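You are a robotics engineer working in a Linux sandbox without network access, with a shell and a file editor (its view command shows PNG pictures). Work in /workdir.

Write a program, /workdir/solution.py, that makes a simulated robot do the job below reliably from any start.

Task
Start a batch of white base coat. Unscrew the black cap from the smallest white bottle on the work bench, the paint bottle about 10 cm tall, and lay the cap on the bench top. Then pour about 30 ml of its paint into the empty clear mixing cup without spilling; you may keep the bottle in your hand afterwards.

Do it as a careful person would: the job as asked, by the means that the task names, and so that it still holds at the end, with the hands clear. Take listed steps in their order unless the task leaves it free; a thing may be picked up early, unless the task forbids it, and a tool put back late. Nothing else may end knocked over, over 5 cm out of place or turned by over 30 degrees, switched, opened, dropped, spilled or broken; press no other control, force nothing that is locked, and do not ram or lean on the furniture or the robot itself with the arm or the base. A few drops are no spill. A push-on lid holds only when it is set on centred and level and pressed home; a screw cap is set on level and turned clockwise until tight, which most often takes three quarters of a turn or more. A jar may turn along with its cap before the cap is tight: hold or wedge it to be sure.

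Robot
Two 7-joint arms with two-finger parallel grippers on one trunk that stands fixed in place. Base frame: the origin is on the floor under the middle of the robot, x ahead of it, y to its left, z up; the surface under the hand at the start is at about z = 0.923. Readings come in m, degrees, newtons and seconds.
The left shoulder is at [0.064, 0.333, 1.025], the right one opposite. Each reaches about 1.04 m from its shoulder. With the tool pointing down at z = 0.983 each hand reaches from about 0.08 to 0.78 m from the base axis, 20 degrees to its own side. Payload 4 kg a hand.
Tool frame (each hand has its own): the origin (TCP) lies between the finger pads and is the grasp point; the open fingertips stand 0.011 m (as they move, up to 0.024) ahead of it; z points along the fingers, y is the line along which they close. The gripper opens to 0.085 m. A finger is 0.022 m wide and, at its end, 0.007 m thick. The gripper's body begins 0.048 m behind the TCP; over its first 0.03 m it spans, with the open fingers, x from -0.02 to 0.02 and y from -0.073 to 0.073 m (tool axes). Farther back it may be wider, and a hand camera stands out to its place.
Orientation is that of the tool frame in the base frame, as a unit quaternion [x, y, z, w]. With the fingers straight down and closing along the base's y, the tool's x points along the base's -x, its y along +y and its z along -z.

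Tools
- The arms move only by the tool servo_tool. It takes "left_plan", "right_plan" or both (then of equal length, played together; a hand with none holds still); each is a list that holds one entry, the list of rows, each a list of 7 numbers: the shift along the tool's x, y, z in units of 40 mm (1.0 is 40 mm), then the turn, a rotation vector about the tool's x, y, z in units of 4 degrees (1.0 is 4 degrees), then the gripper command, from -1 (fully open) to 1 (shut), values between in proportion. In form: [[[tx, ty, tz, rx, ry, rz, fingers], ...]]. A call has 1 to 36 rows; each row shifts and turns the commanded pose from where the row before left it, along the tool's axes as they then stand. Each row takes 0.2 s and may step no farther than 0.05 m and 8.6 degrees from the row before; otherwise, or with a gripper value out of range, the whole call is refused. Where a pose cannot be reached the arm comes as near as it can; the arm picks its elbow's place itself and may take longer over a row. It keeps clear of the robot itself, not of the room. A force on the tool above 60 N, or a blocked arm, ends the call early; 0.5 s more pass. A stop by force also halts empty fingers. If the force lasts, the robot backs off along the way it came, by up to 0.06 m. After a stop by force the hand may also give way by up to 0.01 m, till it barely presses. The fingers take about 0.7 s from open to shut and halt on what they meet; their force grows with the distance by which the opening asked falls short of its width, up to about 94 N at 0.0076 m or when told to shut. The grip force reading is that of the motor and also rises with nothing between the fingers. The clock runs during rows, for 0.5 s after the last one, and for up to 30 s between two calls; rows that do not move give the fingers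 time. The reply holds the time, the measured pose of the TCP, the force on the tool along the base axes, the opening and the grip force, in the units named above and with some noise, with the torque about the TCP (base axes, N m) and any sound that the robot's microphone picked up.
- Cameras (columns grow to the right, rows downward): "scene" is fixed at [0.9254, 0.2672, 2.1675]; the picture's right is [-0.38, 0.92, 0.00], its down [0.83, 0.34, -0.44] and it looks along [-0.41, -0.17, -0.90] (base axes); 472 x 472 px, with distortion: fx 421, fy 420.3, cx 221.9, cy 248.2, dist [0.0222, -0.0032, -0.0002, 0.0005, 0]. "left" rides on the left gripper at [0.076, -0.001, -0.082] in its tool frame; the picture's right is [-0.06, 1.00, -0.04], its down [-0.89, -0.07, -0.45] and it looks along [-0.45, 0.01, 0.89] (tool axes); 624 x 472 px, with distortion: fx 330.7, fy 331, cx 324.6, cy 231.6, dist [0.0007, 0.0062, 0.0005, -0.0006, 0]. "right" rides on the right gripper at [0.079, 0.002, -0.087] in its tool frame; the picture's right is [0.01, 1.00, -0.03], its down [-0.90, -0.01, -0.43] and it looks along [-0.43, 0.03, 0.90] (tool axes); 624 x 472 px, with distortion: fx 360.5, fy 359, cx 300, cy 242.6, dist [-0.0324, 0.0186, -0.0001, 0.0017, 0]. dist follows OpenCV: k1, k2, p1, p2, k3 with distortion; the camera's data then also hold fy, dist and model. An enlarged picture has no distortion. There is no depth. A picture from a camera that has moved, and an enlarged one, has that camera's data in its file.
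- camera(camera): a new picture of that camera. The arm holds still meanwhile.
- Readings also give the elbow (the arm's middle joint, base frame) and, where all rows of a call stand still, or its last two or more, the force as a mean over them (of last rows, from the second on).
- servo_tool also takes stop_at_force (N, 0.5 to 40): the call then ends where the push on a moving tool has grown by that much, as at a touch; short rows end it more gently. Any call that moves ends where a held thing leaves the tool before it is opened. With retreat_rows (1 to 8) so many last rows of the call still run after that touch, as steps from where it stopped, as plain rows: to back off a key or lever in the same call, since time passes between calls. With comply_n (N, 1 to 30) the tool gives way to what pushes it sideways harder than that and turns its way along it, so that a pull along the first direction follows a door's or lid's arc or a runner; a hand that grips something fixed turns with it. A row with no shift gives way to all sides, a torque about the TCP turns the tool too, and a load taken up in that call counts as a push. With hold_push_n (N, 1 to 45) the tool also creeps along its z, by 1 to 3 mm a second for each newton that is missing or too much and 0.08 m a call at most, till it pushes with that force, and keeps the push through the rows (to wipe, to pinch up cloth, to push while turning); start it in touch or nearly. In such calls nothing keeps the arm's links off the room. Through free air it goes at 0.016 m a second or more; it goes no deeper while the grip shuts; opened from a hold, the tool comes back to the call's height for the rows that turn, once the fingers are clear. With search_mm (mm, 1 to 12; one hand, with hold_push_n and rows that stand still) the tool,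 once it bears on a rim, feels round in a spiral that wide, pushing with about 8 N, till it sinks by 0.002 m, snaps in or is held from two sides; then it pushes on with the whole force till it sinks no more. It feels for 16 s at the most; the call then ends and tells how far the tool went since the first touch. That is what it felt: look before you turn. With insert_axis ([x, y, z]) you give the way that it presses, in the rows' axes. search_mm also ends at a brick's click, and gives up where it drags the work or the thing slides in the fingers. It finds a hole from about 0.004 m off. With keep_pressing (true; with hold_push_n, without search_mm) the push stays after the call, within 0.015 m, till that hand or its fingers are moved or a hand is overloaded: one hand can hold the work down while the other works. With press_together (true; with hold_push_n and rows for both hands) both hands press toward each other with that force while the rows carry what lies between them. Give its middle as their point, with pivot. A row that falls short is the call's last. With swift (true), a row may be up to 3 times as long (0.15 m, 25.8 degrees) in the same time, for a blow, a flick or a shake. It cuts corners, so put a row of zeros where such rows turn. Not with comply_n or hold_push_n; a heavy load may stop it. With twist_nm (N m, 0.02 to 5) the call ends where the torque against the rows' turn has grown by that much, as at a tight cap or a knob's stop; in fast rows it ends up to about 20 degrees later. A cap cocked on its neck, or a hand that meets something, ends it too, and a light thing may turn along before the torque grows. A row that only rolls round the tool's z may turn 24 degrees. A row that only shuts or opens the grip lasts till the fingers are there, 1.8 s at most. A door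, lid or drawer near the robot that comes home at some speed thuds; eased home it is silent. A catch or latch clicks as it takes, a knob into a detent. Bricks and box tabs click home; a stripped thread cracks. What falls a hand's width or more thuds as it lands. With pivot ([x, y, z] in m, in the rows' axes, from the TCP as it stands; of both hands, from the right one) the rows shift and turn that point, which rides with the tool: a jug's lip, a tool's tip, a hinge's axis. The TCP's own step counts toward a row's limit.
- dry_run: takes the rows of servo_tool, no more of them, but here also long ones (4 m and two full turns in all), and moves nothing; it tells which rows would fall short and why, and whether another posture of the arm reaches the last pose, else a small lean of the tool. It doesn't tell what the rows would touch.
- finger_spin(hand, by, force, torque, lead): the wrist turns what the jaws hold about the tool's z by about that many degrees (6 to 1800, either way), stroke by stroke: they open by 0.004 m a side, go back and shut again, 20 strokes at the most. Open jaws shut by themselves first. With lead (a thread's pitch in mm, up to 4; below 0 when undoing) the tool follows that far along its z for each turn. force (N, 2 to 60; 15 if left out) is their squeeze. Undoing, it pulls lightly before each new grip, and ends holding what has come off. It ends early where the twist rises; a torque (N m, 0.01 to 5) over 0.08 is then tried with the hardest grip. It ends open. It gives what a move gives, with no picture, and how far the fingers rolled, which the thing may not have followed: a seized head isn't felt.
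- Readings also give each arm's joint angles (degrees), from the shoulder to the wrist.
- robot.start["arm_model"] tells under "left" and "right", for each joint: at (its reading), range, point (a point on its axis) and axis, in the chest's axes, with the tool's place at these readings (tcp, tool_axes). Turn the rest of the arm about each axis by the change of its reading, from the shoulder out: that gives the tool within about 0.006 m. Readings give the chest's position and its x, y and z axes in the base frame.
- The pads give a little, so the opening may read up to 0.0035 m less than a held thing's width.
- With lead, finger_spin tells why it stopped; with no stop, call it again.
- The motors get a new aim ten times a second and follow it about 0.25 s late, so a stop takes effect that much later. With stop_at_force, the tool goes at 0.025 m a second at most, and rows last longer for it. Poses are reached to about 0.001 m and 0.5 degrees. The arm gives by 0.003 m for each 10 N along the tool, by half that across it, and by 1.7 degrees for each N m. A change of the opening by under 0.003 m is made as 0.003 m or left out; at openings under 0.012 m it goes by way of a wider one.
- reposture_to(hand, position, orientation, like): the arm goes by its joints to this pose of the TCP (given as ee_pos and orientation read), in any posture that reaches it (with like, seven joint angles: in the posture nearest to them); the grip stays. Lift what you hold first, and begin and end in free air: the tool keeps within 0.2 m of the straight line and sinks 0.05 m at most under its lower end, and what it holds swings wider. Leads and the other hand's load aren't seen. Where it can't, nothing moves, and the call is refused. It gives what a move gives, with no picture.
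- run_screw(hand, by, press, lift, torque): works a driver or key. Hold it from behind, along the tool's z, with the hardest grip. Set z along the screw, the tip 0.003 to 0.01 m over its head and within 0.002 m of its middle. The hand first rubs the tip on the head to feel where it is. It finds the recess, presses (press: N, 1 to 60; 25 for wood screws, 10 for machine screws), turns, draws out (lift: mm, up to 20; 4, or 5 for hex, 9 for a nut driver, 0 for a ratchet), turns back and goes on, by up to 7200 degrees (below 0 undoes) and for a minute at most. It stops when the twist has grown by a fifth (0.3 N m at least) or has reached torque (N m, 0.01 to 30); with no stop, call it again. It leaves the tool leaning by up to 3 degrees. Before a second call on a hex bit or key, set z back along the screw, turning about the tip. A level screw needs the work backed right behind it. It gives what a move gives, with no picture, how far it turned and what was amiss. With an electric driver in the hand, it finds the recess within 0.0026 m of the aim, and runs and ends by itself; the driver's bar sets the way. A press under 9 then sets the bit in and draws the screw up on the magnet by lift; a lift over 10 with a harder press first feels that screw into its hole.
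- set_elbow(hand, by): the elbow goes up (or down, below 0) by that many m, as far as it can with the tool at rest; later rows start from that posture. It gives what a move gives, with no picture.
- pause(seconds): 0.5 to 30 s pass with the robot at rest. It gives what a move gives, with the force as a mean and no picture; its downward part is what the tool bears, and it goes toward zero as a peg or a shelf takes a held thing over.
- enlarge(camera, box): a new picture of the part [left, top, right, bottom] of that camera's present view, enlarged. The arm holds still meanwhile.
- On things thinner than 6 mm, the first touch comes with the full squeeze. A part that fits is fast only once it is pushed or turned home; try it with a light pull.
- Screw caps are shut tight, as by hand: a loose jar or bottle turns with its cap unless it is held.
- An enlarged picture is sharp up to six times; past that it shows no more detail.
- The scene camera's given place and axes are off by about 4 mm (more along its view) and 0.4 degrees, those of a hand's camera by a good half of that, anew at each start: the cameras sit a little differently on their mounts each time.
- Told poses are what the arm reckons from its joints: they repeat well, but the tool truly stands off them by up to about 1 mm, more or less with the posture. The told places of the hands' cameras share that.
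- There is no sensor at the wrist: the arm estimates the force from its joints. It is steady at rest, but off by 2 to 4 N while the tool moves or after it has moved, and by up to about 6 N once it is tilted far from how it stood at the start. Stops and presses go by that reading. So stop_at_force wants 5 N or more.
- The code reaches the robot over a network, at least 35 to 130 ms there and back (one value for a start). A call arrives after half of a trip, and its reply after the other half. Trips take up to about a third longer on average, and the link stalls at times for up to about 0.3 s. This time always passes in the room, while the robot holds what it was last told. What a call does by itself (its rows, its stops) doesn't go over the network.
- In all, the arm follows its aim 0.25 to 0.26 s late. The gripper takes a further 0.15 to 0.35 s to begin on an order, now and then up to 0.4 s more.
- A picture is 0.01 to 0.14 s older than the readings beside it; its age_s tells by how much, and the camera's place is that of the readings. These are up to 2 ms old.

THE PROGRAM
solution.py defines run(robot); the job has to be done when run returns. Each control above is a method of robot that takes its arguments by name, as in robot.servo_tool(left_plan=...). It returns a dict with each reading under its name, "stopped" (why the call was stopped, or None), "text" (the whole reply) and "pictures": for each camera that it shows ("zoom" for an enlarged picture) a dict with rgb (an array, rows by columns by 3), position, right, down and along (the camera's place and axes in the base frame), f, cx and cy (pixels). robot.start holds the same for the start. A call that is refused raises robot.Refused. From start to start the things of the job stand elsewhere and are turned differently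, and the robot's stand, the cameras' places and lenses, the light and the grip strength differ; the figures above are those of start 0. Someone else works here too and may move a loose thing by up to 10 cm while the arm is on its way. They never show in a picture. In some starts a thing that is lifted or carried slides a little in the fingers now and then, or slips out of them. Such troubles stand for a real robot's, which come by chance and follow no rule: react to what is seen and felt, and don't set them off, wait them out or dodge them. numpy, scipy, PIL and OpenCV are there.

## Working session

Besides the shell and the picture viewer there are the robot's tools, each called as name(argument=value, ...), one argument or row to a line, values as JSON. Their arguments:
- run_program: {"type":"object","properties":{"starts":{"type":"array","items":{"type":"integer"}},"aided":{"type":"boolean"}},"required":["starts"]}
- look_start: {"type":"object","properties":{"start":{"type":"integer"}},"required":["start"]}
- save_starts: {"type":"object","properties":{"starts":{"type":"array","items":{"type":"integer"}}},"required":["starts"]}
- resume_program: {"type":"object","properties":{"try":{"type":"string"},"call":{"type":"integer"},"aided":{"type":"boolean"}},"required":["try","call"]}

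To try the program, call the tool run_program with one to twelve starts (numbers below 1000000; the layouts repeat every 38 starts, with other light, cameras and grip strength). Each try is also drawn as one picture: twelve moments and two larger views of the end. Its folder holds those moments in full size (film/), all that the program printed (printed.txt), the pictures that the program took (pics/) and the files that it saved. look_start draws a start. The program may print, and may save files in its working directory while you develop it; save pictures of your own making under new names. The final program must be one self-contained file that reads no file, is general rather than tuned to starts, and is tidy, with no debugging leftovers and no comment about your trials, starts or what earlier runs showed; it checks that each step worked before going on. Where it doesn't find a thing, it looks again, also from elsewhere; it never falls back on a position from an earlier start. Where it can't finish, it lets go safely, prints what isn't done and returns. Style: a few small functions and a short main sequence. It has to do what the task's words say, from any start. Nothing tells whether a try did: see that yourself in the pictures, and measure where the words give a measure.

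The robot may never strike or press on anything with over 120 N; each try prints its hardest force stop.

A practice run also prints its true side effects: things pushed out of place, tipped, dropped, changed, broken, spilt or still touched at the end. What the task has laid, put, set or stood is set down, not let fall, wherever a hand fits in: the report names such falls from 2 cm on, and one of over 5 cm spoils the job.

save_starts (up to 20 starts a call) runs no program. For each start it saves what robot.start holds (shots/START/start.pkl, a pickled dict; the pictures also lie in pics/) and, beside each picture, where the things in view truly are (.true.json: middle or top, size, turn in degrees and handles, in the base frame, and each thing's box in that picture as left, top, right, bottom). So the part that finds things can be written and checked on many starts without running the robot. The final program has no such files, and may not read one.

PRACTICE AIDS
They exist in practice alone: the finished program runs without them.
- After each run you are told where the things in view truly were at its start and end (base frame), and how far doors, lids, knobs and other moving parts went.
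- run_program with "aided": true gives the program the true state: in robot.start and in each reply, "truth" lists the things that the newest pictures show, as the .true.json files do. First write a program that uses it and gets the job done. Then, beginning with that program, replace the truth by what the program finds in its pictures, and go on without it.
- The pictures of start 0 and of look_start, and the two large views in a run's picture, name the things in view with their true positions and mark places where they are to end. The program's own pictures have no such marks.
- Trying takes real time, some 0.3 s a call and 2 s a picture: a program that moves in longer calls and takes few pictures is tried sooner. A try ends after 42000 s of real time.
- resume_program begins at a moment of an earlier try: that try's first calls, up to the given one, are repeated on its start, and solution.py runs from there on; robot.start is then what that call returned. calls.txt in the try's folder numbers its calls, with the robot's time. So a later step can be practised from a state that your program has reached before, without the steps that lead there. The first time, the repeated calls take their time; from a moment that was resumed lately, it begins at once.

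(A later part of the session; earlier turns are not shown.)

```bash
cd /workdir && wc -l src/*.py && cat src/a_base.py src/b_vision.py
```

```text
  106 src/a_base.py
  294 src/b_vision.py
  210 src/c_robot.py
   99 src/d_plan.py
  266 src/e_job.py
  975 total
"""Uncap the small white paint bottle, lay the cap on the bench and pour 30 ml into the cup.

One hand lifts the bottle by its cap and passes it to the other. It then unscrews the cap, lays
it down and watches the level in the cup while the other hand pours. Lengths are in metres,
angles in degrees, poses are 4 x 4 matrices, and a thing's place is the middle of its foot.
"""
from contextlib import suppress
from functools import partial
from itertools import product

import cv2
import numpy as np
from scipy import ndimage
from scipy.optimize import least_squares
from scipy.spatial.transform import Rotation

WANTED_ML, ML_PER_DEGREE = 30.0, 4.5
UP = np.array([0.0, 0.0, 1.0])
OPEN, AJAR, BODY_SQUEEZE = 0.085, 0.048, 0.027  # openings of the fingers
CAMERA_PLACE = np.array([0.078, 0.0, -0.084])  # in the tool frame
ROUGH_BENCH_Z, LIFT = 0.92, 0.07
LEAST_ROOM, AMPLE_ROOM = 0.006, 0.028

BOTTLE_RADIUS, BOTTLE_HEIGHT, NECK_RADIUS = 0.018, 0.097, 0.009
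CAP_RADIUS, CAP_TOP_RADIUS, CAP_HEIGHT, CAP_MIDDLE = 0.0125, 0.01205, 0.017, 0.0915
RIM_RADIUS, RIM_HEIGHT, FOOT_RADIUS = 0.0407, 0.0814, 0.02895
FLOOR_RADIUS, FLOOR_HEIGHT, WALL_SLOPE = 0.0298, 0.0023, 0.102
BOTTLE_PROFILE, CAP_PROFILE = [0.018] + [0.02] * 5 + [0.018, 0.013], [0.013] * 2
BODY_GRIP = 0.030  # height of the pouring hand's TCP over the bottle's foot
FINGER_SHADOW = 0.005  # fingers on the cap make it look so much longer

DRY_TILT = 68  # nothing runs out of the bottle yet
TILTS = (0, 25, 45, 60, DRY_TILT, 75, 90, 105)
LIP_OVER_RIM = (0.3, 0.25, 0.2, 0.12, 0.06, 0.044, 0.026, 0.026)

DOWNWARD_POSTURE = [15, 0, 0, 60, 0, 90, -10]
SIDEWAYS_POSTURE = [0, 29, 0, 129, 87, -88, -22]
LOOKOUTS = np.array([  # x, y, z, azimuth and dip of the left hand; mirrored for the right
    (0.34, 0.13, 1.30, -18, 65), (0.50, 0.12, 1.30, -35, 42), (0.64, 0.12, 1.30, -12, 50),
    (0.60, 0.17, 1.30, 30, 44), (0.42, 0.20, 1.32, 30, 52), (0.43, 0.30, 1.36, -4, 58),
    (0.53, 0.44, 1.32, -30, 52)])


class Failed(Exception):
    """A step could not be done."""


class Lost(Failed):
    """A thing is not where it was thought to be, so it has to be looked for again."""


# ---------------------------------------------------------------- geometry

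def unit(vector):
    return np.asarray(vector, float) / np.linalg.norm(vector)


def heading(azimuth, elevation=0.0):
    a, e = np.radians([azimuth, elevation])
    return np.array([np.cos(a) * np.cos(e), np.sin(a) * np.cos(e), np.sin(e)])


def pointing(position, azimuth, dip):
    """Tool pose with the fingers dipped below the level, closing level, the camera on top."""
    z, x = heading(azimuth, -dip), heading(azimuth, 90 - dip)
    return np.vstack([np.column_stack([x, np.cross(z, x), z, position]), [0, 0, 0, 1]])


def shifted(pose, offset):
    moved = pose.copy()
    moved[:3, 3] += offset
    return moved


def backed(pose, distance):
    return shifted(pose, -distance * pose[:3, 2])


def placed(pose, points):
    return points @ pose[:3, :3].T + pose[:3, 3]


def turned(pose, rotation_vector, centre):
    turn = np.eye(4)
    turn[:3, :3] = Rotation.from_rotvec(rotation_vector, degrees=True).as_matrix()
    turn[:3, 3] = centre - turn[:3, :3] @ centre
    return turn @ pose


def subdivided(path, step, turn):
    """The path with poses put in, so that none is over a step or a turn from the last."""
    poses = [path[0]]
    for a, b in zip(path, path[1:]):
        shift = b[:3, 3] - a[:3, 3]
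        spin = Rotation.from_matrix(b[:3, :3] @ a[:3, :3].T).as_rotvec(degrees=True)
        count = int(np.ceil(max(np.linalg.norm(shift) / step, np.linalg.norm(spin) / turn)))
        poses += [shifted(turned(a, spin * k / count, a[:3, 3]), shift * k / count)
                  for k in range(1, count + 1)]
    return poses


def ring(centre, radius, count=90):
    angle = np.linspace(0, 2 * np.pi, count, endpoint=False)
    return centre + radius * np.column_stack([np.cos(angle), np.sin(angle), 0 * angle])


# ---------------------------------------------------------------- pictures

def project(picture, points):
    offset = points - picture["position"]
    depth = np.maximum(offset @ picture["along"], 0.01)
    x, y = offset @ picture["right"] / depth, offset @ picture["down"] / depth
    k1, k2, p1, p2, k3 = picture.get("dist", np.zeros(5))
    r2 = np.minimum(x * x + y * y, 2.0)
    gain = 1 + r2 * (k1 + r2 * (k2 + r2 * k3)) + 2 * (p1 * y + p2 * x)
    return np.stack([picture["f"] * (x * gain + p2 * r2) + picture["cx"],
                     picture.get("fy", picture["f"]) * (y * gain + p1 * r2) + picture["cy"]], -1)


def pixels_per_mm(picture, point):
    return picture["f"] / ((point - picture["position"]) @ picture["along"]) / 1000


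def sample(image, pixels, outside=0.0):
    return ndimage.map_coordinates(image, [pixels[..., 1], pixels[..., 0]], order=1, cval=outside)


def smoothed(picture, sigma):
    return cv2.GaussianBlur(picture["rgb"].astype(np.float32), (0, 0), max(sigma, 0.5)) + 10


def brightness(picture, sigma):
    return np.log(smoothed(picture, sigma).max(-1))


def paleness(picture, sigma):
    """Log of blue over red: low on the tan bench, in light or shade, and high on white things."""
    rgb = smoothed(picture, sigma)
    return np.log(rgb[..., 2] / rgb[..., 0])


def outward(outline):
    """Unit normals of a closed outline in a picture."""
    along = np.roll(outline, -1, 0) - np.roll(outline, 1, 0)
    normals = along[:, ::-1] * [1, -1] / np.linalg.norm(along, axis=1, keepdims=True)
    return normals * np.sign(np.sum((outline - outline.mean(0)) * normals))


def facing(picture, place):
    """For each point of a ring round the place: from 1 on the camera's side to -1 opposite."""
    return ring(0, 1) @ unit((picture["position"] - place) * [1, 1, 0])


# ---------------------------------------------------------------- measuring from close by

def fit_outlines(picture, place, outlines, strength):
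    """Move the place till its outlines lie on the strongest lines; also the share that does."""
    scale = pixels_per_mm(picture, place)
    for reach_mm in (9, 6, 4, 2, 2):
        drawn = project(picture, place + outlines)
        normals = np.array([outward(outline) for outline in drawn])
        offsets = np.linspace(-reach_mm, reach_mm, 61) * scale
        best = strength(drawn + offsets[:, None, None, None] * normals).argmax(0)
        found = drawn + offsets[best][..., None] * normals

        def misses_mm(guess):
            return np.sum((project(picture, guess + outlines) - found) * normals, -1).ravel() / scale

        fit = least_squares(misses_mm, place, loss="cauchy", f_scale=0.3, x_scale=0.001)
        place = fit.x
    return place, np.mean(np.abs(fit.fun) < 0.4)


def fit_dark_outlines(picture, place, outlines):
    light = brightness(picture, 0.3 * pixels_per_mm(picture, place))
    return fit_outlines(picture, place, outlines, lambda pixels: np.gradient(sample(light, pixels), axis=0))


def camera_error(picture, pose):
    """How far off, in tool axes, the camera sees its own open fingertips; zero if unclear."""
    edges = np.vstack([np.linspace([-0.011, OPEN / 2, -0.011], [-0.011, OPEN / 2, 0.006], 20),
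                       np.linspace([-0.006, OPEN / 2, 0.011], [0.006, OPEN / 2, 0.011], 20)])
    tips = np.array([edges, edges * [1, -1, 1]]) @ pose[:3, :3].T
    tcp, share = fit_dark_outlines(picture, pose[:3, 3], tips)
    return (tcp - pose[:3, 3]) @ pose[:3, :3] * (share > 0.9)


def fit_cap(picture, middle):
    """From right above only the top's edge shows dark; from aslant the whole silhouette does."""
    top = ring((CAP_HEIGHT / 2 - 0.001) * UP, CAP_TOP_RADIUS)
    silhouette = np.where(facing(picture, middle)[:, None] > 0.3, top * [1, 1, -1.07], top)
    fits = [fit_dark_outlines(picture, middle + rise * UP, outline[None])
            for outline in (top, silhouette) for rise in (0, -0.012, 0.012)]
    return max(fits, key=lambda fit: fit[1])


def fit_cup(picture, foot):
    scale = pixels_per_mm(picture, foot)
    ridges = paleness(picture, 0.8 * scale) - paleness(picture, 2 * scale)
    rings = np.array([ring(RIM_HEIGHT * UP, RIM_RADIUS), ring(0.001 * UP, FOOT_RADIUS)])
    fits = [fit_outlines(picture, guess, rings, lambda pixels: sample(ridges, pixels))
            for guess in (foot, *ring(foot, 0.006, 6))]
    return max(fits, key=lambda fit: fit[1])


def cup_print(picture, foot):
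    """The fine pattern on the near, lower wall of the cup, which tells whether it has moved."""
    scale = pixels_per_mm(picture, foot)
    detail = brightness(picture, 0.7 * scale) - brightness(picture, 2 * scale)
    wall = ring(foot, FOOT_RADIUS)[facing(picture, foot) > 0] + np.arange(-0.005, 0.03, 0.001)[:, None, None] * UP
    return sample(detail, project(picture, wall)).ravel()


def slide_seen(picture, foot):
    """How far the upright bottle hangs below that foot, going by the lower edge of its cap."""
    slides = np.arange(-0.015, 0.035, 0.0005)
    edge = ring(foot + (CAP_MIDDLE - CAP_HEIGHT / 2) * UP, CAP_RADIUS)[facing(picture, foot) > 0.7]
    light = np.exp(sample(brightness(picture, 1.0), project(picture, edge - slides[:, None, None] * UP)))
    unlettered = ndimage.grey_closing(light.mean(1), 20)
    return slides[ndimage.gaussian_filter1d(unlettered, 4, order=1).argmax()]


def paint_ml(picture, foot):
    """The paint in the cup, going by the near and the far edge of its surface."""
    scale = pixels_per_mm(picture, foot)
    pale, side = paleness(picture, 0.25 * scale), facing(picture, foot)
    depths = np.arange(0, 0.022, 0.0001)
    radii = FLOOR_RADIUS + WALL_SLOPE * depths
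    volumes = 1e6 * np.pi / 3 * depths * (FLOOR_RADIUS ** 2 + FLOOR_RADIUS * radii + radii ** 2)
    contrasts = []
    for depth, radius in zip(depths, radii):
        edge = project(picture, ring(foot + (FLOOR_HEIGHT + depth) * UP, radius))
        across = 0.5 * scale * outward(edge)
        step = np.clip(sample(pale, edge - across) - sample(pale, edge + across), -0.15, 0.15)
        contrasts.append([step[side > 0.4].mean(), step[side < -0.4].mean()])
    near, far = np.maximum(contrasts, 0).T
    both = np.sqrt(np.outer(near, far)) * (np.abs(volumes - volumes[:, None]) < 9)
    return (volumes + volumes[:, None]).flat[both.argmax()] / 2 if both.max() > 0.04 else 0.0


# ---------------------------------------------------------------- surveying the bench

def floor_plan(cell, z=0.0):
    return np.mgrid[0.2:1.0:cell, -0.5:0.5:cell, 0:1].T[0] + np.multiply.outer(z, [[UP]])


def pixel_maps(picture, pose):
    """What each pixel of a hand camera's picture is like; NaN where the fingers hide the view."""
    rgb, pale = smoothed(picture, 1.0), paleness(picture, 2.5)
    ahead = project(picture, np.mgrid[0.3:0.85:0.01, -0.3:0.3:0.01, 0:1].T + ROUGH_BENCH_Z * UP)
    tints = sample(pale, ahead, np.nan)
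    warmest = ahead[tints < np.nanpercentile(tints, 10) + 0.07]
    bench = [np.median(sample(channel, warmest)) for channel in cv2.split(rgb)]
    light = rgb.max(-1) / bench[0]
    dark = np.clip((0.75 - light) / 0.25, 0, 1)
    bare = (np.ptp(np.log(rgb / bench), axis=-1) < 0.1) & (light > 0.6)
    maps = {"bare": bare, "white": ~bare & (light > 0.55),
            "blob": ndimage.gaussian_filter(dark, 5) - ndimage.gaussian_filter(dark, 16),
            "ridge": np.clip((paleness(picture, 1.0) - pale) / 0.015, -1, 1)}
    hidden = np.zeros(light.shape, np.uint8)
    for sphere in finger_spheres(OPEN):
        centre = placed(pose, sphere[:3])
        radius = 850 * sphere[3] * pixels_per_mm(picture, centre)
        cv2.circle(hidden, project(picture, centre).astype(int).tolist(), int(radius), 1, -1)
    return {key: np.where(hidden, np.nan, image).astype(np.float32) for key, image in maps.items()}


class Survey:
    """Pictures of the bench from several places, and what they agree on."""

    def __init__(self, views):
        self.views = views

    def each(self, key, points):
        return np.array([sample(view[key], project(view, points), np.nan) for view in self.views])

    def mean(self, key, points, least=1):
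        values = self.each(key, points)
        return np.nansum(values, 0) / np.maximum(np.isfinite(values).sum(0), least)

    def black(self, points):
        return self.mean("blob", points, 3) > 0.3

    def bare_spots(self, z):
        plan = floor_plan(0.004, z)
        room = 0.004 * ndimage.distance_transform_edt(np.pad(self.mean("bare", plan) > 0.4, 1))
        return plan[::5, ::5][room[1:-1:5, 1:-1:5] > 0.055]

    def bench_top(self):
        bare = self.mean("bare", floor_plan(0.004, ROUGH_BENCH_Z), 2) > 0.6
        bare = np.uint8(ndimage.binary_opening(bare, iterations=5))
        hull = cv2.fillConvexPoly(bare, cv2.convexHull(cv2.findNonZero(bare)), 1)
        return ndimage.binary_erosion(hull, iterations=4)

    def capped_things(self):
        """Rows of x, y and top for whatever stands on the bench and has a black part."""
        space = floor_plan(0.004, ROUGH_BENCH_Z + np.arange(0.008, 0.24, 0.008))
        gaps = np.cumsum(self.mean("bare", space) > 0.45, 0) > 1
        tops = (space[..., 2] * (self.black(space) & ~gaps)).max(0) * self.bench_top()
        tops *= ndimage.binary_opening(tops > ROUGH_BENCH_Z + 0.065)
        things = []
        while tops.any():
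            apex = space[0][tops == tops.max()][0]
            near = (np.linalg.norm(space[0] - apex, axis=-1) < 0.045) & (tops > 0)
            things.append([*space[0][near].mean(0)[:2], tops.max()])
            tops[near] = 0
        return np.reshape(things, (-1, 3))

    def best_cap(self, points):
        score = self.mean("blob", points, 4)
        return points[score == score.max()][0], score.max()

    def bottle(self, things):
        """The foot of the short thing that has the clearest black cap on a white body."""
        around = np.mgrid[-0.012:0.013:0.002, -0.012:0.013:0.002, -0.016:0.017:0.002].T
        best, foot = 0.0, None
        for x, y, _ in things[things[:, 2] < ROUGH_BENCH_Z + 0.155]:
            cap, score = self.best_cap(around + [x, y, ROUGH_BENCH_Z + CAP_MIDDLE])
            body = np.array([ring(cap - drop * UP, 0.015) for drop in (0.02, 0.03, 0.045, 0.06, 0.08)])
            white = self.mean("white", body).mean()
            if score > 0.35 and white > 0.48 and score * white > best:
                best, foot = score * white, cap - CAP_MIDDLE * UP
        if foot is None:
            raise Lost("the paint bottle is not to be seen")
        return foot

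    def cup(self, z):
        """The foot of the clearest pale ring of the size and at the height of the cup's rim."""
        radii = 0.002 * np.hypot(*np.mgrid[-23:24, -23:24])
        rim = np.clip(1 - np.abs(radii - RIM_RADIUS) / 0.0015, 0, 1)
        feet = floor_plan(0.002, z + np.array([-0.007, 0, 0.007]))
        ridges = self.each("ridge", feet + RIM_HEIGHT * UP)
        votes = [[ndimage.maximum_filter(cv2.filter2D(layer, -1, rim / rim.sum()), 3) for layer in view]
                 for view in np.nan_to_num(ridges)]
        score = np.sum(votes, 0) / np.maximum(np.isfinite(ridges).sum(0), 3)
        if score.max() < 0.42:
            raise Lost("the mixing cup is not to be seen")
        return feet[score == score.max()][0]

    def open_ground(self, z):
        """The part of the floor plan that is bench top with nothing capped standing near."""
        standing = self.black(floor_plan(0.004, z + 0.075))
        return self.bench_top() & ~ndimage.binary_dilation(standing, iterations=8)

    def loose_cap(self, z):
        """The middle of a cap that lies on the bench or on something flat."""
        space = floor_plan(0.004, z + np.arange(0.008, 0.04, 0.004))
        middle, score = self.best_cap(space[:, self.open_ground(z)])
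        if score < 0.35:
            raise Lost("the cap is not to be seen")
        return middle

    def fallen_bottle(self, z):
        """The foot of the bottle that lies on its side, and the azimuth from there to its cap."""
        plan = floor_plan(0.004, z + BOTTLE_RADIUS)
        caps = plan[self.open_ground(z) & self.black(plan)]
        body = np.mgrid[0.002:0.075:0.012, -0.018:0.019:0.006, 0:1].reshape(3, -1).T
        best, found = 0.32, None
        for azimuth in range(0, 360, 3):
            feet = caps - CAP_MIDDLE * heading(azimuth)
            bodies = feet[:, None] + placed(pointing(0 * UP, azimuth, 90), body)
            whiteness = (1 + self.mean("white", bodies, 4) - self.mean("bare", bodies)).mean(-1) / 2
            score = self.mean("blob", caps, 4) * whiteness
            if score.max(initial=0) > best:
                best, found = score.max(), (feet[score.argmax()], azimuth)
        if found is None:
            raise Lost("the paint bottle is not to be seen")
        return found


class Bench:
    """Where things stand, as last seen."""

    def __init__(self):
        self.bottle = self.fallen_towards = self.cup = None
        self.z, self.spots, self.bystanders = ROUGH_BENCH_Z, [], []

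    def update(self, survey):
        things = survey.capped_things()
        try:
            self.bottle, self.fallen_towards = survey.bottle(things), None
            self.z = self.bottle[2]
            things = things[np.hypot(*(things - self.bottle).T[:2]) > 0.025]
        except Lost:
            if self.bottle is None:
                raise
            self.bottle, self.fallen_towards = survey.fallen_bottle(self.z)
        self.cup = survey.cup(self.z)
        self.spots = survey.bare_spots(self.z)
        self.bystanders = [(x, y, 0.033, 0, top - 0.005) for x, y, top in things]

    @property
    def obstacles(self):
        return self.bystanders + [(*self.cup[:2], RIM_RADIUS + 0.002, 0, self.z + RIM_HEIGHT)]

    def spots_near(self, point):
        order = np.argsort(np.linalg.norm(self.spots - point, axis=1))
        return [np.array([x, y, self.z]) for x, y, _ in self.spots[order]]
```

```bash
cd /workdir && cat src/c_robot.py src/d_plan.py
```

```text
# ---------------------------------------------------------------- keeping clear

def finger_spheres(gap):
    """Rows of x, y, z, radius in the tool frame."""
    finger = [(0, gap / 2 + 0.003, 0.012, 0.013), (0, gap / 2 + 0.008, -0.015, 0.02),
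              (0, gap / 4 + 0.03, -0.05, 0.026)]
    return np.vstack([finger, np.multiply(finger, [1, -1, 1, 1])])


def hand_spheres(gap):
    """Spheres that cover the fingers, the gripper's body, the camera and the wrist."""
    return np.vstack([finger_spheres(gap), (0.082, 0, -0.092, 0.027), (0, 0, -0.31, 0.07),
                      [(0, y, -0.08, 0.028) for y in (-0.04, 0.04)],
                      [(0.055, y, -0.155, 0.03) for y in (-0.025, 0.025)],
                      [(0, 0, z, 0.05) for z in (-0.11, -0.15, -0.19, -0.23, -0.27)]])


def held_spheres(pose, foot, radii):
    """Spheres, in the frame of a tool at that pose, up the axis of a thing standing at foot."""
    axis = foot + np.outer(0.0125 * np.arange(len(radii)), UP)
    return np.column_stack([placed(np.linalg.inv(pose), axis), radii])


def as_cylinders(poses, spheres):
    """Upright cylinders (x, y, radius, bottom, top) round the spheres of a hand at those poses."""
    return [(x, y, radius, z - radius, z + radius) for pose in poses
            for (x, y, z), radius in zip(placed(pose, spheres[:, :3]), spheres[:, 3])]


def clearance(path, spheres, cylinders):
    """The least distance between the spheres, carried along the path, and the cylinders."""
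    centres = np.array([placed(pose, spheres[:, :3]) for pose in subdivided(path, 0.02, 6)])
    x, y, z = centres.transpose(2, 0, 1)[..., None]
    cx, cy, radius, bottom, top = np.reshape(cylinders, (-1, 5)).T
    aside = np.maximum(np.hypot(x - cx, y - cy) - radius, 0)
    over = np.maximum(np.maximum(z - top, bottom - z), 0)
    return (np.hypot(aside, over) - spheres[:, 3:]).min(initial=1.0)


def route(start, goal, spheres, cylinders):
    """The lowest way up, across and down to the goal that keeps clear."""
    needed = min(0.04, *(clearance([end], spheres, cylinders) - 0.002 for end in (start, goal)))
    for height in np.arange(ROUGH_BENCH_Z, ROUGH_BENCH_Z + 0.4, 0.03):
        path = [shifted(end, max(height - end[2, 3], 0) * UP) for end in (start, goal)] + [goal]
        if clearance([start, *path], spheres, cylinders) >= needed:
            break
    return path


def feasible(hand, plans, least_room=LEAST_ROOM):
    """The results of the plans (room, path, result) in reach: roomy ones in order, then tight ones."""
    tight = []
    for room, path, result in plans:
        room = room if hand.at_ease(path) else min(room, AMPLE_ROOM / 2)
        if room >= AMPLE_ROOM and hand.reaches(path):
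            yield result
        if least_room < room < AMPLE_ROOM:
            tight.append((room, path, result))
    for _, path, result in sorted(tight, key=lambda plan: -plan[0]):
        if hand.reaches(path):
            yield result


def first(results, purpose):
    for result in results:
        return result
    raise Failed(f"there is no clear way to {purpose}")


# ---------------------------------------------------------------- the robot

class Hand:
    """One arm with its gripper and camera. Both hands share one dict of latest readings."""

    def __init__(self, robot, name, readings):
        self.robot, self.name, self.readings = robot, name, readings
        self.side = 1 if name == "left" else -1
        self.shoulder = np.array([0.064, 0.333 * self.side, 1.025])
        self.camera_error = np.zeros(3)
        self.opening = OPEN
        self.load = None

    def call(self, tool, **arguments):
        reply = getattr(self.robot, tool)(**arguments)
        self.readings.update(reply)
        return reply

    @property
    def pose(self):
        pose = np.eye(4)
        pose[:3, :3] = Rotation.from_quat(self.readings[self.name + "_orientation"]).as_matrix()
        pose[:3, 3] = self.readings[self.name + "_ee_pos"]
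        return pose

    @property
    def gap(self):
        return self.readings[self.name + "_finger_gap"]

    @property
    def laden(self):
        return self.load is not None and self.gap > self.opening + 0.002

    @property
    def foot(self):
        """The place of what the hand holds."""
        return placed(self.pose, self.load[0, :3])

    @property
    def spheres(self):
        return np.vstack([hand_spheres(self.gap)] + ([self.load] if self.laden else []))

    @property
    def cylinders(self):
        return as_cylinders([self.pose], self.spheres)

    def bearing(self, point):
        x, y, _ = point - self.shoulder
        return np.degrees(np.arctan2(y, x))

    def at_ease(self, path):
        """Whether the wrist keeps to where the arm is neither folded up nor stretched out."""
        x, y, z = np.transpose([backed(pose, 0.31)[:3, 3] - self.shoulder for pose in path])
        reach = np.linalg.norm([x, y, z], axis=0)
        return np.hypot(x, y).min() > 0.19 and reach.min() > 0.3 and reach.max() < 0.71

    def rows(self, path, step, turn):
        poses = subdivided([self.pose, *path], step, turn)
        steps = [np.linalg.inv(a) @ b for a, b in zip(poses, poses[1:])] or [np.eye(4)] * 2
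        return [[*(s[:3, 3] / 0.04).tolist(),
                 *(Rotation.from_matrix(s[:3, :3]).as_rotvec(degrees=True) / 4).tolist(),
                 1 - 2 * self.opening / OPEN] for s in steps]

    def reaches(self, path):
        plan = {self.name + "_plan": [self.rows(path, 1.0, 60)]}
        return "every row is in reach" in self.call("dry_run", **plan)["text"]

    def move(self, path, step=0.025, turn=5.0, **options):
        """Go through the poses. Returns why the arm was stopped, or None."""
        rows = self.rows(path, step, turn)
        for begin in range(0, len(rows), 36):
            plan = {self.name + "_plan": [rows[begin:begin + 36]]}
            stopped = self.call("servo_tool", **plan, **options)["stopped"]
            if self.load is not None and (not self.laden or "left the tool" in str(stopped)):
                self.load = None
                raise Lost(f"the {self.name} hand has lost what it held")
            if stopped:
                return stopped
        return None

    def is_at(self, pose):
        miss = np.abs(self.pose - pose)
        return miss[:3, 3].max() < 0.005 and miss.max() < 0.05

    def go(self, path, **options):
        stopped = self.move(path, **options)
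        if not stopped and not self.is_at(path[-1]):
            stopped = self.move(path[-1:], **options)
        if stopped or not self.is_at(path[-1]):
            raise Failed(f"the {self.name} hand did not arrive ({stopped or 'out of reach'})")

    def travel(self, goal, cylinders):
        self.go(route(self.pose, goal, self.spheres, cylinders))
        self.raise_elbow()

    def withdraw(self):
        """Open, back off from whatever is between the fingers, and rise over the things on the bench."""
        self.grip(OPEN)
        clear = backed(self.pose, 0.07 if self.pose[2, 3] < ROUGH_BENCH_Z + 0.26 else 0)
        self.move([clear, shifted(clear, max(ROUGH_BENCH_Z + 0.33 - clear[2, 3], 0) * UP)])

    def unwind(self):
        """Roll the wrist back to the middle of its range."""
        roll = -self.side * self.readings[self.name + "_joint angles"][-1] * self.pose[:3, 2]
        self.go([turned(self.pose, part * roll, self.pose[:3, 3]) for part in (0.5, 1)], turn=8)

    def raise_elbow(self):
        if self.readings[self.name + "_elbow"][2] < self.shoulder[2] + 0.2:
            self.call("set_elbow", hand=self.name, by=0.15)

    def take_posture(self, pose, joints):
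        self.call("reposture_to", hand=self.name, position=pose[:3, 3].tolist(), like=joints,
                  orientation=Rotation.from_matrix(pose[:3, :3]).as_quat().tolist())

    def turn_sideways(self):
        ready = pointing([0.38, 0.26 * self.side, ROUGH_BENCH_Z + 0.36], -100 * self.side, 0)
        self.take_posture(ready, SIDEWAYS_POSTURE)

    def grip(self, opening, load=None):
        """Set the fingers. With the spheres of a load, check from now on that they hold it."""
        self.opening, self.load = opening, load
        self.move([])

    def corrected(self, picture):
        return {**picture, "position": picture["position"] - self.pose[:3, :3] @ self.camera_error}

    def picture(self):
        picture = self.call("camera", camera=self.name)["pictures"][self.name]
        if self.opening == OPEN and not self.camera_error.any():
            self.camera_error = camera_error(picture, self.pose)
        return self.corrected(picture)

    def close_up(self, picture, point, span):
        """Enlarge the present view, of which picture was taken, around a point."""
        half = 500 * span * pixels_per_mm(picture, point)
        size = np.array(picture["rgb"].shape[1::-1])
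        middle = np.clip(project(picture, point), 0, size)
        box = np.clip([middle - half, middle + half], 0, size).astype(int).ravel().tolist()
        return self.corrected(self.call("enlarge", camera=self.name, box=box)["pictures"]["zoom"])


# ---------------------------------------------------------------- planning

def cap_grasp(middle, azimuth=0.0, dip=90.0):
    return backed(pointing(middle + 0.0005 * UP, azimuth, dip), 0.016)


def body_grasp(hand, foot):
    return pointing(foot + BODY_GRIP * UP, -90 * hand.side, 0)


def standby(hand, bench):
    return pointing([0.48, 0.33 * hand.side, bench.z + 0.33], 0, 60)


def bottle_spheres(ahead=0.0):
    """Spheres of the bottle in the holder's frame, with its axis so far ahead of the TCP."""
    return held_spheres(pointing([-ahead, 0, BODY_GRIP], 0, 0), np.zeros(3), BOTTLE_PROFILE)


def pour_pose(cup, azimuth, swing, tilt):
    """The holder's pose with the bottle's lip over the middle of the cup, lower as it tilts."""
    towards = heading(azimuth + swing)
    lip = cup + (RIM_HEIGHT + np.interp(tilt, TILTS, LIP_OVER_RIM)) * UP
    upright = pointing(lip - NECK_RADIUS * towards - (BOTTLE_HEIGHT - BODY_GRIP) * UP, azimuth, 0)
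    return turned(upright, tilt * np.cross(UP, towards), lip)


def meeting_place(capper, holder, bench):
    """Where the cap is to be for both hands to work on the bottle: over bare bench, if that can be."""
    def cost(foot):
        above, beside = backed(cap_grasp(foot + CAP_MIDDLE * UP), 0.04), body_grasp(holder, foot)
        room = min(clearance([backed(beside, 0.15), beside], hand_spheres(OPEN), bench.bystanders),
                   clearance([above], np.array([[0, 0, 0, 0.11]]), bench.bystanders))
        off_bare = np.linalg.norm((bench.spots - foot)[:, :2], axis=1).min(initial=1.0)
        return (100 * max(AMPLE_ROOM - room, 0) + 10 * (not capper.at_ease([above]))
                + off_bare + 0.2 * np.linalg.norm(foot - bench.bottle))

    feet = [np.array([x, y * capper.side, bench.z + 0.13])
            for x in np.arange(0.38, 0.51, 0.02) for y in np.arange(-0.06, 0.13, 0.02)]
    return min(feet, key=cost) + CAP_MIDDLE * UP


def ways_to_take(hand, middle, obstacles, destination, dips=(75, 60, 50, 90, 40)):
    for dip, yaw in product(dips, (0, 30, -30, 60, -60, 90, -90)):
        grasp = cap_grasp(middle, hand.bearing(middle) + yaw, dip)
        way = route(hand.pose, backed(grasp, 0.07), hand.spheres, obstacles)
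        yield (clearance([hand.pose, *way, grasp], hand.spheres, obstacles),
               [*way, grasp, shifted(grasp, LIFT * UP), cap_grasp(destination, 0, dip)], (way, grasp, dip))


def ways_to_set_down(hand, bench, obstacles):
    spheres = np.vstack([hand_spheres(AJAR), hand.load])
    for spot, yaw in product(bench.spots_near(hand.foot)[:60], (-30, 20, -80)):
        rest = shifted(turned(hand.pose, yaw * hand.side * UP, hand.foot), spot - hand.foot)
        way = route(hand.pose, shifted(rest, 0.06 * UP), spheres, obstacles) + [rest]
        yield clearance([hand.pose, *way], spheres, obstacles), way, way


def ways_to_pour(holder, bench):
    spheres = np.vstack([hand_spheres(2 * BOTTLE_RADIUS - 0.003), bottle_spheres()])
    for yaw, swing in product((20, 0, 40, 60, -20, 80, 100, 30, 50, 70), (-30, 30, 0, -50, 50, -15, -70, 70)):
        aim = holder.bearing(bench.cup) - yaw * holder.side, swing * holder.side
        way = [pour_pose(bench.cup, *aim, tilt) for tilt in TILTS]
        over_rim = clearance(way, spheres, bench.obstacles[-1:])
        yield min(clearance(way, spheres, bench.bystanders), 2.5 * over_rim), way, (way, aim)


def ways_to_watch(watcher, holder, bench, pouring):
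    """Ways to poses from which the camera looks into the cup's side, clear of the pour."""
    busy = as_cylinders(subdivided([holder.pose, *pouring], 0.1, 30), holder.spheres)
    blinds = bench.bystanders + as_cylinders(pouring[-3:-1], holder.spheres)
    obstacles = bench.obstacles + holder.cylinders
    for squint, distance, yaw in product((0, 22, -22), (0.31, 0.38, 0.46), (40, 25, 55, 10, 70, -5, 85, -20)):
        azimuth = watcher.bearing(bench.cup) - yaw * watcher.side
        eye = bench.cup - distance * heading(azimuth, -40)
        post = pointing(eye, azimuth + squint, 26)
        post[:3, 3] = placed(post, -CAMERA_PLACE)
        way = route(watcher.pose, post, watcher.spheres, obstacles)
        sight = np.linspace([*bench.cup + 0.01 * UP, 0.03], [*eye, 0], 20)
        yield min(clearance([watcher.pose, *way], watcher.spheres, obstacles),
                  clearance([post], watcher.spheres, busy),
                  clearance([np.eye(4)], sight, blinds) + 0.02), way, way


def share_out(hands, bench):
    """The hands as capper and holder, whichever way round leaves more room."""
    def most_room(hand, plans):
        return max((room for room, path, _ in plans if hand.at_ease(path)), default=0)

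    def merit(pair):
        capper, holder = pair
        middle, meeting = bench.bottle + CAP_MIDDLE * UP, meeting_place(capper, holder, bench)
        return (min(most_room(capper, ways_to_take(capper, middle, bench.obstacles, meeting)),
                    most_room(holder, ways_to_pour(holder, bench)), AMPLE_ROOM),
                capper.side * bench.bottle[1])

    return max(hands, hands[::-1], key=merit)
```

```bash
cd /workdir && cat src/e_job.py; cat build.sh; cat dev/harness.py
```

```text
# ---------------------------------------------------------------- the steps of the job

def look_around(hands, shift):
    """Survey the bench with empty hands from the lookouts, shifted ahead, outward and up by so much."""
    def lookouts(hand):
        mirrored = (LOOKOUTS + [*shift, 0, 0]) * [1, hand.side, 1, hand.side, 1]
        return [pointing(place, azimuth, dip) for *place, azimuth, dip in mirrored]

    for hand in sorted(hands, key=lambda hand: hand.side * hand.pose[1, 3]):
        hand.withdraw()
        hand.take_posture(lookouts(hand)[0], DOWNWARD_POSTURE)
    views = []
    for hand in hands:
        for pose in lookouts(hand):
            hand.move([pose])
            picture = hand.picture()
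            views.append({**picture, **pixel_maps(picture, hand.pose)})
    return Survey(views)


def close_in(hand, middle, plans, what):
    """Put the open fingers round the cap that is about there. Returns its middle and the dip."""
    way, grasp, dip = first(feasible(hand, plans), "take the " + what)
    found = middle
    for path in (way, [grasp]):
        hand.go([shifted(pose, found - middle) for pose in path])
        found, share = fit_cap(hand.picture(), found)
        if share < 0.65 or np.linalg.norm(found - middle) > 0.025:
            raise Lost(f"the {what} is no longer where it was seen")
    hand.go([shifted(grasp, found - middle)])
    return found, dip


def lift_bottle(capper, holder, bench):
    middle, meeting = bench.bottle + CAP_MIDDLE * UP, meeting_place(capper, holder, bench)
    obstacles = bench.obstacles + holder.cylinders
    middle, dip = close_in(capper, middle, ways_to_take(capper, middle, obstacles, meeting), "bottle")
    bench.z = middle[2] - CAP_MIDDLE
    capper.grip(0, held_spheres(capper.pose, middle - CAP_MIDDLE * UP, BOTTLE_PROFILE))
    capper.go([shifted(capper.pose, LIFT * UP)], step=0.01)
    capper.travel(cap_grasp(meeting, 0, dip), obstacles)


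def hand_over(capper, holder, bench):
    holder.travel(backed(body_grasp(holder, capper.foot), 0.1), bench.obstacles + capper.cylinders)
    foot = capper.foot - max(slide_seen(holder.picture(), capper.foot) - FINGER_SHADOW, 0) * UP
    grasp = body_grasp(holder, foot)
    holder.go([backed(grasp, 0.05), grasp])
    holder.grip(BODY_SQUEEZE, held_spheres(grasp, foot, BOTTLE_PROFILE))
    capper.grip(AJAR)


def meet(capper, holder, bench):
    """Bring the held bottle to the meeting place, and the free hand over it."""
    capper.withdraw()
    capper.travel(standby(capper, bench), bench.obstacles + holder.cylinders)
    middle = meeting_place(capper, holder, bench)
    holder.travel(body_grasp(holder, middle - CAP_MIDDLE * UP), bench.obstacles + capper.cylinders)
    capper.travel(backed(cap_grasp(middle), 0.04), bench.obstacles + holder.cylinders)


def lift_fallen_bottle(holder, bench):
    tip_room = 0.007
    grasp = pointing(bench.bottle + BODY_GRIP * heading(bench.fallen_towards) + tip_room * UP,
                     bench.fallen_towards, 90)
    way = [backed(grasp, 0.2), grasp]
    if clearance(way, holder.spheres, bench.obstacles) < LEAST_ROOM:
        raise Failed("there is no clear way to the fallen bottle")
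    holder.take_posture(way[0], DOWNWARD_POSTURE)
    holder.go([backed(grasp, 0.03)])
    holder.move([grasp], step=0.004, stop_at_force=8)
    holder.grip(BODY_SQUEEZE, bottle_spheres(tip_room))
    holder.go(way[:1], step=0.015)


def take_bottle(hands, bench):
    """Get the bottle into one hand, held from the side, and put that hand last in the list."""
    for shift in ([0, 0, 0], [0.03, 0.02, -0.02], [0, 0.04, 0], [0.06, -0.02, -0.04], [0, 0, -0.02]):
        try:
            bench.update(look_around(hands, shift))
            if bench.fallen_towards is None:
                capper, holder = hands[:] = share_out(hands, bench)
                holder.turn_sideways()
                lift_bottle(capper, holder, bench)
                hand_over(capper, holder, bench)
                return
            capper, holder = hands[:] = sorted(hands, key=lambda hand: hand.side * bench.bottle[1])
            lift_fallen_bottle(holder, bench)
            put_away(capper, holder, bench)
        except Lost as trouble:
            print(f"Looking again: {trouble}.")
    raise Failed("the paint bottle could not be taken")


def unscrew(capper, holder):
    """Ends with the cap off the bottle, and in the capper's fingers unless it slipped out."""
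    for _ in range(4):
        capper.grip(AJAR)
        above = backed(cap_grasp(holder.foot + CAP_MIDDLE * UP), 0.04)
        capper.go([above])
        middle = holder.foot + (CAP_MIDDLE - slide_seen(holder.picture(), holder.foot)) * UP
        grasp = backed(cap_grasp(middle), 0.001)
        capper.go([grasp])
        capper.grip(2 * NECK_RADIUS + 0.002)
        if capper.gap < 2 * CAP_RADIUS - 0.003:
            capper.go([above])
            return
        reply = capper.call("finger_spin", hand=capper.name, by=-1080, force=40, lead=-3, torque=2)
        if not holder.laden:
            raise Failed("the bottle slipped out while its cap was turned")
        is_off = "still held" in str(reply["stopped"])
        with suppress(Lost):
            if is_off:
                capper.grip(0, held_spheres(grasp, middle - CAP_HEIGHT / 2 * UP, CAP_PROFILE))
            capper.go([backed(capper.pose, 0.035)])
            capper.unwind()
        if is_off:
            return
    raise Failed("the cap does not come off")


def set_down(hand, bench, obstacles):
    """Lower what the hand holds on to a bare spot till it touches, and let go. Returns the spot."""
    *way, rest = first(feasible(hand, ways_to_set_down(hand, bench, obstacles)), "set it down")
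    hand.go(way + [shifted(rest, 0.018 * UP)])
    if not hand.move([shifted(rest, -0.012 * UP)], step=0.002, stop_at_force=6):
        raise Failed("the bench top was not felt")
    spot = np.array([*hand.foot[:2], bench.z])
    hand.grip(AJAR)
    hand.go(way[-1:])
    return spot


def look_again(hand, holder, bench, find):
    """Move the bottle out of the view and search the bench with the free hand."""
    hand.withdraw()
    aside = body_grasp(holder, np.array([0.38, 0.3 * holder.side, bench.z + 0.25]))
    holder.travel(aside, bench.obstacles + hand.cylinders)
    for shift in ([0.02, -0.15, -0.03], [0, 0, 0]):
        with suppress(Lost):
            return find(look_around([hand], shift), bench.z)
    return find(look_around([hand], [0, -0.22, -0.05]), bench.z)


def pick_up_cap(capper, holder, bench):
    seen = look_again(capper, holder, bench, Survey.loose_cap)
    plans = ways_to_take(capper, seen, bench.obstacles + holder.cylinders, seen + LIFT * UP, dips=[90])
    middle, _ = close_in(capper, seen, plans, "cap")
    capper.grip(0, held_spheres(capper.pose, middle - CAP_HEIGHT / 2 * UP, CAP_PROFILE))
    capper.go([cap_grasp(middle + LIFT * UP)])


def lay_cap(capper, holder, bench):
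    holder.go([backed(holder.pose, 0.15)], step=0.015)
    for _ in range(3):
        try:
            if not capper.laden:
                pick_up_cap(capper, holder, bench)
            middle = set_down(capper, bench, bench.obstacles + holder.cylinders) + CAP_HEIGHT / 2 * UP
            found, share = fit_cap(capper.picture(), middle)
            if share > 0.5 and np.linalg.norm(found - middle) < 0.015:
                bench.bystanders.append((*found[:2], CAP_RADIUS, 0, bench.z + CAP_HEIGHT))
                return
        except Lost as trouble:
            print(f"Looking again: {trouble}.")
    raise Failed("the cap could not be laid down")


def dose(holder, pose_at, level):
    """Tilt by degrees till the level is right. Ripples hide the level, so the last steps rest."""
    tilt, ml = DRY_TILT, level()
    holder.go([pose_at(less) for less in TILTS if less <= tilt], step=0.01, turn=2)
    while ml < WANTED_ML - 1:
        tilt += min(2.0, (WANTED_ML - ml) / ML_PER_DEGREE)
        if tilt > TILTS[-1]:
            raise Failed(f"only {ml:.0f} ml are seen in the cup")
        holder.go([pose_at(tilt)], step=0.01, turn=2)
        holder.call("pause", seconds=1.5)
        ml = max(ml, level())
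        if ml > WANTED_ML - 15:
            holder.go([pose_at(tilt - 8)], step=0.01, turn=2)
            holder.call("pause", seconds=3)
            ml = level()
    return ml


def pour_at_cup(holder, watcher, bench):
    def close_up():
        return watcher.close_up(view, bench.cup + 0.05 * UP, 0.15)

    def level():
        picture = close_up()
        prints.append(cup_print(picture, cup))
        if np.min(np.corrcoef(prints[-2:])) < 0.35:
            raise Lost("the cup has been moved")
        return paint_ml(picture, cup)

    watcher.travel(standby(watcher, bench), bench.obstacles + holder.cylinders)
    holder.go([shifted(holder.pose, (pour_pose(bench.cup, 0, 0, 0) - holder.pose)[2, 3] * UP)], step=0.015)
    plans = ((pouring, aim, watching) for room in (0.017, LEAST_ROOM)
             for pouring, aim in feasible(holder, ways_to_pour(holder, bench), room)
             for watching in feasible(watcher, ways_to_watch(watcher, holder, bench, pouring), room))
    pouring, aim, watching = first(plans, "pour and watch the cup")
    watcher.go(watching)
    watcher.raise_elbow()
    holder.go(pouring[:1], step=0.015, turn=3)
    holder.raise_elbow()
    view = watcher.picture()
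    cup, share = fit_cup(close_up(), np.array([*bench.cup[:2], bench.z]))
    if share < 0.42 or abs(cup[2] - bench.z) > 0.01:
        raise Lost("the cup is no longer where it was seen")
    pose_at, prints = partial(pour_pose, cup, *aim), []
    try:
        return dose(holder, pose_at, level)
    finally:
        tilt = np.degrees(np.arccos(np.clip(holder.pose[2, 0], -1, 1)))
        holder.go([pose_at(less) for less in TILTS[::-1] if less <= tilt], step=0.01, turn=2)


def pour(holder, watcher, bench):
    for _ in range(2):
        try:
            return pour_at_cup(holder, watcher, bench)
        except Lost as trouble:
            if not holder.laden:
                raise
            print(f"Looking again: {trouble}.")
            bench.cup = look_again(watcher, holder, bench, Survey.cup)
    return pour_at_cup(holder, watcher, bench)


def hand_back(capper, holder, bench):
    """Take the bottle by its top again, since the hand at its side cannot get down to the bench."""
    meet(capper, holder, bench)
    capper.go([cap_grasp(holder.foot + CAP_MIDDLE * UP)])
    capper.grip(0, held_spheres(capper.pose, holder.foot, BOTTLE_PROFILE))
    holder.grip(OPEN)
    holder.go([backed(holder.pose, 0.15)])


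def put_away(capper, holder, bench):
    """Stand on the bench whatever the hands still hold."""
    while capper.laden or holder.laden:
        if not capper.laden:
            hand_back(capper, holder, bench)
        set_down(capper, bench, bench.obstacles + holder.cylinders)
    capper.withdraw()


def run(robot):
    readings = dict(robot.start)
    hands = [Hand(robot, name, readings) for name in ("left", "right")]
    bench = Bench()
    to_do = ["unscrew the cap", "lay the cap on the bench", "pour the paint"]
    try:
        take_bottle(hands, bench)
        capper, holder = hands
        unscrew(capper, holder)
        to_do.pop(0)
        lay_cap(capper, holder, bench)
        to_do.pop(0)
        print(f"Done: the cap lies on the bench and the cup holds {pour(holder, capper, bench):.0f} ml.")
    except (Failed, robot.Refused) as trouble:
        print(f"Not done: {', '.join(to_do)}; {trouble}.")
        with suppress(Failed, robot.Refused):
            put_away(*hands, bench)
#!/bin/sh
cd /workdir; cat src/?_*.py "$@" > solution.py; python3 -m py_compile solution.py; rm -rf __pycache__


# ======== dev harness
np.set_printoptions(precision=4,suppress=True,linewidth=200,legacy='1.25')
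_R={}
def log(*a):
    with open('log.txt','a') as f: print(round(_R.get('r',{}).get('time',0),1),*a,file=f)
def _wrap(name,owner=None,show=lambda r:r):
    f=getattr(owner,name) if owner else globals()[name]
    def g(*a,**k):
        try: r=f(*a,**k)
        except Exception as e: log(name,'RAISED',repr(e)); raise
        log(name,show(r)); return r
    setattr(owner,name,g) if owner else globals().__setitem__(name,g)
for _n in ('camera_error','fit_cap','fit_cup','slide_seen','paint_ml','meeting_place','close_in','set_down','hand_over','unscrew'): _wrap(_n)
for _n in ('bottle','cup','loose_cap','fallen_bottle'): _wrap(_n,Survey)
_wrap('capped_things',Survey,lambda r:r.round(3).tolist())
_call=Hand.call
def _c(self,tool,**k):
    _R['r']=self.readings; r=_call(self,tool,**k)
    if tool not in ('dry_run','camera','enlarge','pause'):
        log('   ',tool,self.name,self.pose[:3,3],'tilt',round(np.degrees(np.arccos(min(self.pose[2,0],1))),1),'gap',self.gap,np.round(self.readings[self.name+'_joint angles']).astype(int),'elbow',self.readings[self.name+'_elbow'][2],r.get('stopped') or '')
    return r
Hand.call=_c
_feasible=feasible
def feasible(hand,plans,*a):
    def p():
        for room,path,res in plans:
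            L=plans.gi_frame.f_locals; yield room,path,(res,{k:L[k] for k in ('dip','yaw','swing','squint','distance') if k in L},round(float(room),3),bool(hand.at_ease(path)))
    for res,*info in _feasible(hand,p(),*a): log('choose',plans.__name__,hand.name,info); yield res
import json as _json, pickle as _pickle
_T={}; _V=[]
_pic=Hand.picture
def _p(self):
    p=_pic(self)
    for t in self.readings.get('truth',[]):
        _T.setdefault(t['name'],t)
    log('  truth',[(t['name'][:8],t['centre'],t.get('tilt')) for t in self.readings.get('truth',[]) if t['name'] in ('white paint bottle','mixing cup')])
    _V.append((self.name,self.pose,self.camera_error,p['position'])); _pickle.dump(_V,open('poses.pkl','wb')); _json.dump(_T,open('seen.json','w')); return p
Hand.picture=_p
```

```bash
cd /workdir && ls runs/ && ls runs/018 && ls runs/018/*57* && cut -c1-220 runs/018/*57*/log.txt | sed -n 1,140p | grep -v truth
```

```text
002_start0
003_start0
004_start0
005_start0
006_start1
006_start2
006_start3
007_start10
007_start11
007_start12
007_start13
007_start14
007_start15
007_start4
007_start5
007_start6
007_start7
007_start8
007_start9
008_start8
009_start8
010_start14
010_start2
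011_start13
011_start14
011_start2
011_start9
012_start13
012_start14
012_start2
012_start9
013_start38
013_start39
013_start40
013_start41
013_start42
013_start43
013_start44
013_start45
013_start46
013_start48
013_start49
013_start50
014_start13
014_start48
014_start49
014_start50
014_start53
014_start54
014_start55
014_start56
014_start57
014_start77
014_start78
014_start80
015_start81
015_start82
015_start83
015_start89
016_start79
016_start81
016_start82
017_start79
017_start81
017_start82
018_start48
018_start49
018_start53
018_start54
018_start55
018_start56
018_start57
018_start77
018_start78
018_start90ls: cannot access 'runs/018': No such file or directory
```

```bash
cd /workdir && cat dev/rep.py; cat dev/ed.py; cat dev/topple.py; cat dev/fault1.py; for r in 011 012 013 014 015 016 017 018; do for d in runs/$r/*/; do echo -n "$d "; grep -a slide_seen $d/log.txt 2>/dev/null | awk '{printf "%.4f ", $3}'; echo; done; done
```

```text
import sys,glob,re,os
for d in sorted(glob.glob('/workdir/runs/%s_*'%sys.argv[1]),key=lambda s:int(s.split('start')[1])):
    L=[l.rstrip() for l in open(d+'/log.txt')]
    ch=[re.sub(r"[\[\]{}']|ways_to_|, True",'',l.split('choose ')[1]) for l in L if 'choose' in l]
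    ch=[re.sub(r'(\w)\w*: ',r'\1',c).replace(',','').replace(' right',' R').replace(' left',' L') for c in ch]
    g=lambda k,f:[f(l) for l in L if ' '+k+' ' in l and 'RAISED' not in l]
    print(os.path.basename(d),'|'.join(ch))
    print('    cap',g('fit_cap',lambda l:round(float(l.split(',')[-1][:-1]),2)),'slide',g('slide_seen',lambda l:round(1000*float(l.split()[-1]))),'cup',g('fit_cup',lambda l:round(float(l.split(',')[-1][:-1]),2)),'ml',' '.join(g('paint_ml',lambda l:'%.0f'%float(l.split()[-1]))),[l for l in L if 'RAISED' in l] or '')
def sub(f,a,b):
    s=open(f).read(); assert s.count(a)==1,(f,a,s.count(a)); open(f,'w').write(s.replace(a,b))

def _topple(robot):
    readings = dict(robot.start)
    hands = [Hand(robot, name, readings) for name in ("left", "right")]
    b=np.array([t for t in robot.start['truth'] if t['name']=='white paint bottle'][0]['centre'])+0.043*UP
    _R['z']=b[2]-0.0915
    h=hands[int(b[1]<0)]
    for hand in sorted(hands, key=lambda hand: hand.side * hand.pose[1, 3]):
        hand.take_posture(pointing([0.36,0.25*hand.side,1.3],0,65), DOWNWARD_POSTURE)
    g=cap_grasp(b,h.bearing(b),70); h.go([shifted(g,0.25*UP),backed(g,0.05),g]); h.grip(0)
    a=(b[0]*77777+b[1]*33333)%360
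    h.move([shifted(g,0.03*UP),turned(shifted(g,0.02*UP),33*heading(a),b)]); h.grip(OPEN); h.move([shifted(g,0.25*UP)])
    robot.start.update(readings)
_run=run
def run(robot):
    _topple(robot); _run(robot)
_bi=Bench.__init__
def _i(self):
    _bi(self); self.bottle=np.zeros(3); self.z=_R['z']
Bench.__init__=_i

_upd=Bench.update
def _u(self,s):
    _upd(self,s); self.cup=self.cup+[0.0,0.06,0]
Bench.update=_u
_dose=dose
def dose(holder,pose_at,level):
    ml=_dose(holder,pose_at,level); raise Failed(f'test {ml:.0f}')
for _n in ('put_away','meet','hand_back'): _wrap(_n)
runs/011/*/ 
runs/012/*/ 
runs/013/*/ 
runs/014/*/ 
runs/015/*/ 
runs/016/*/ 
runs/017/*/ 
runs/018/*/ 
```

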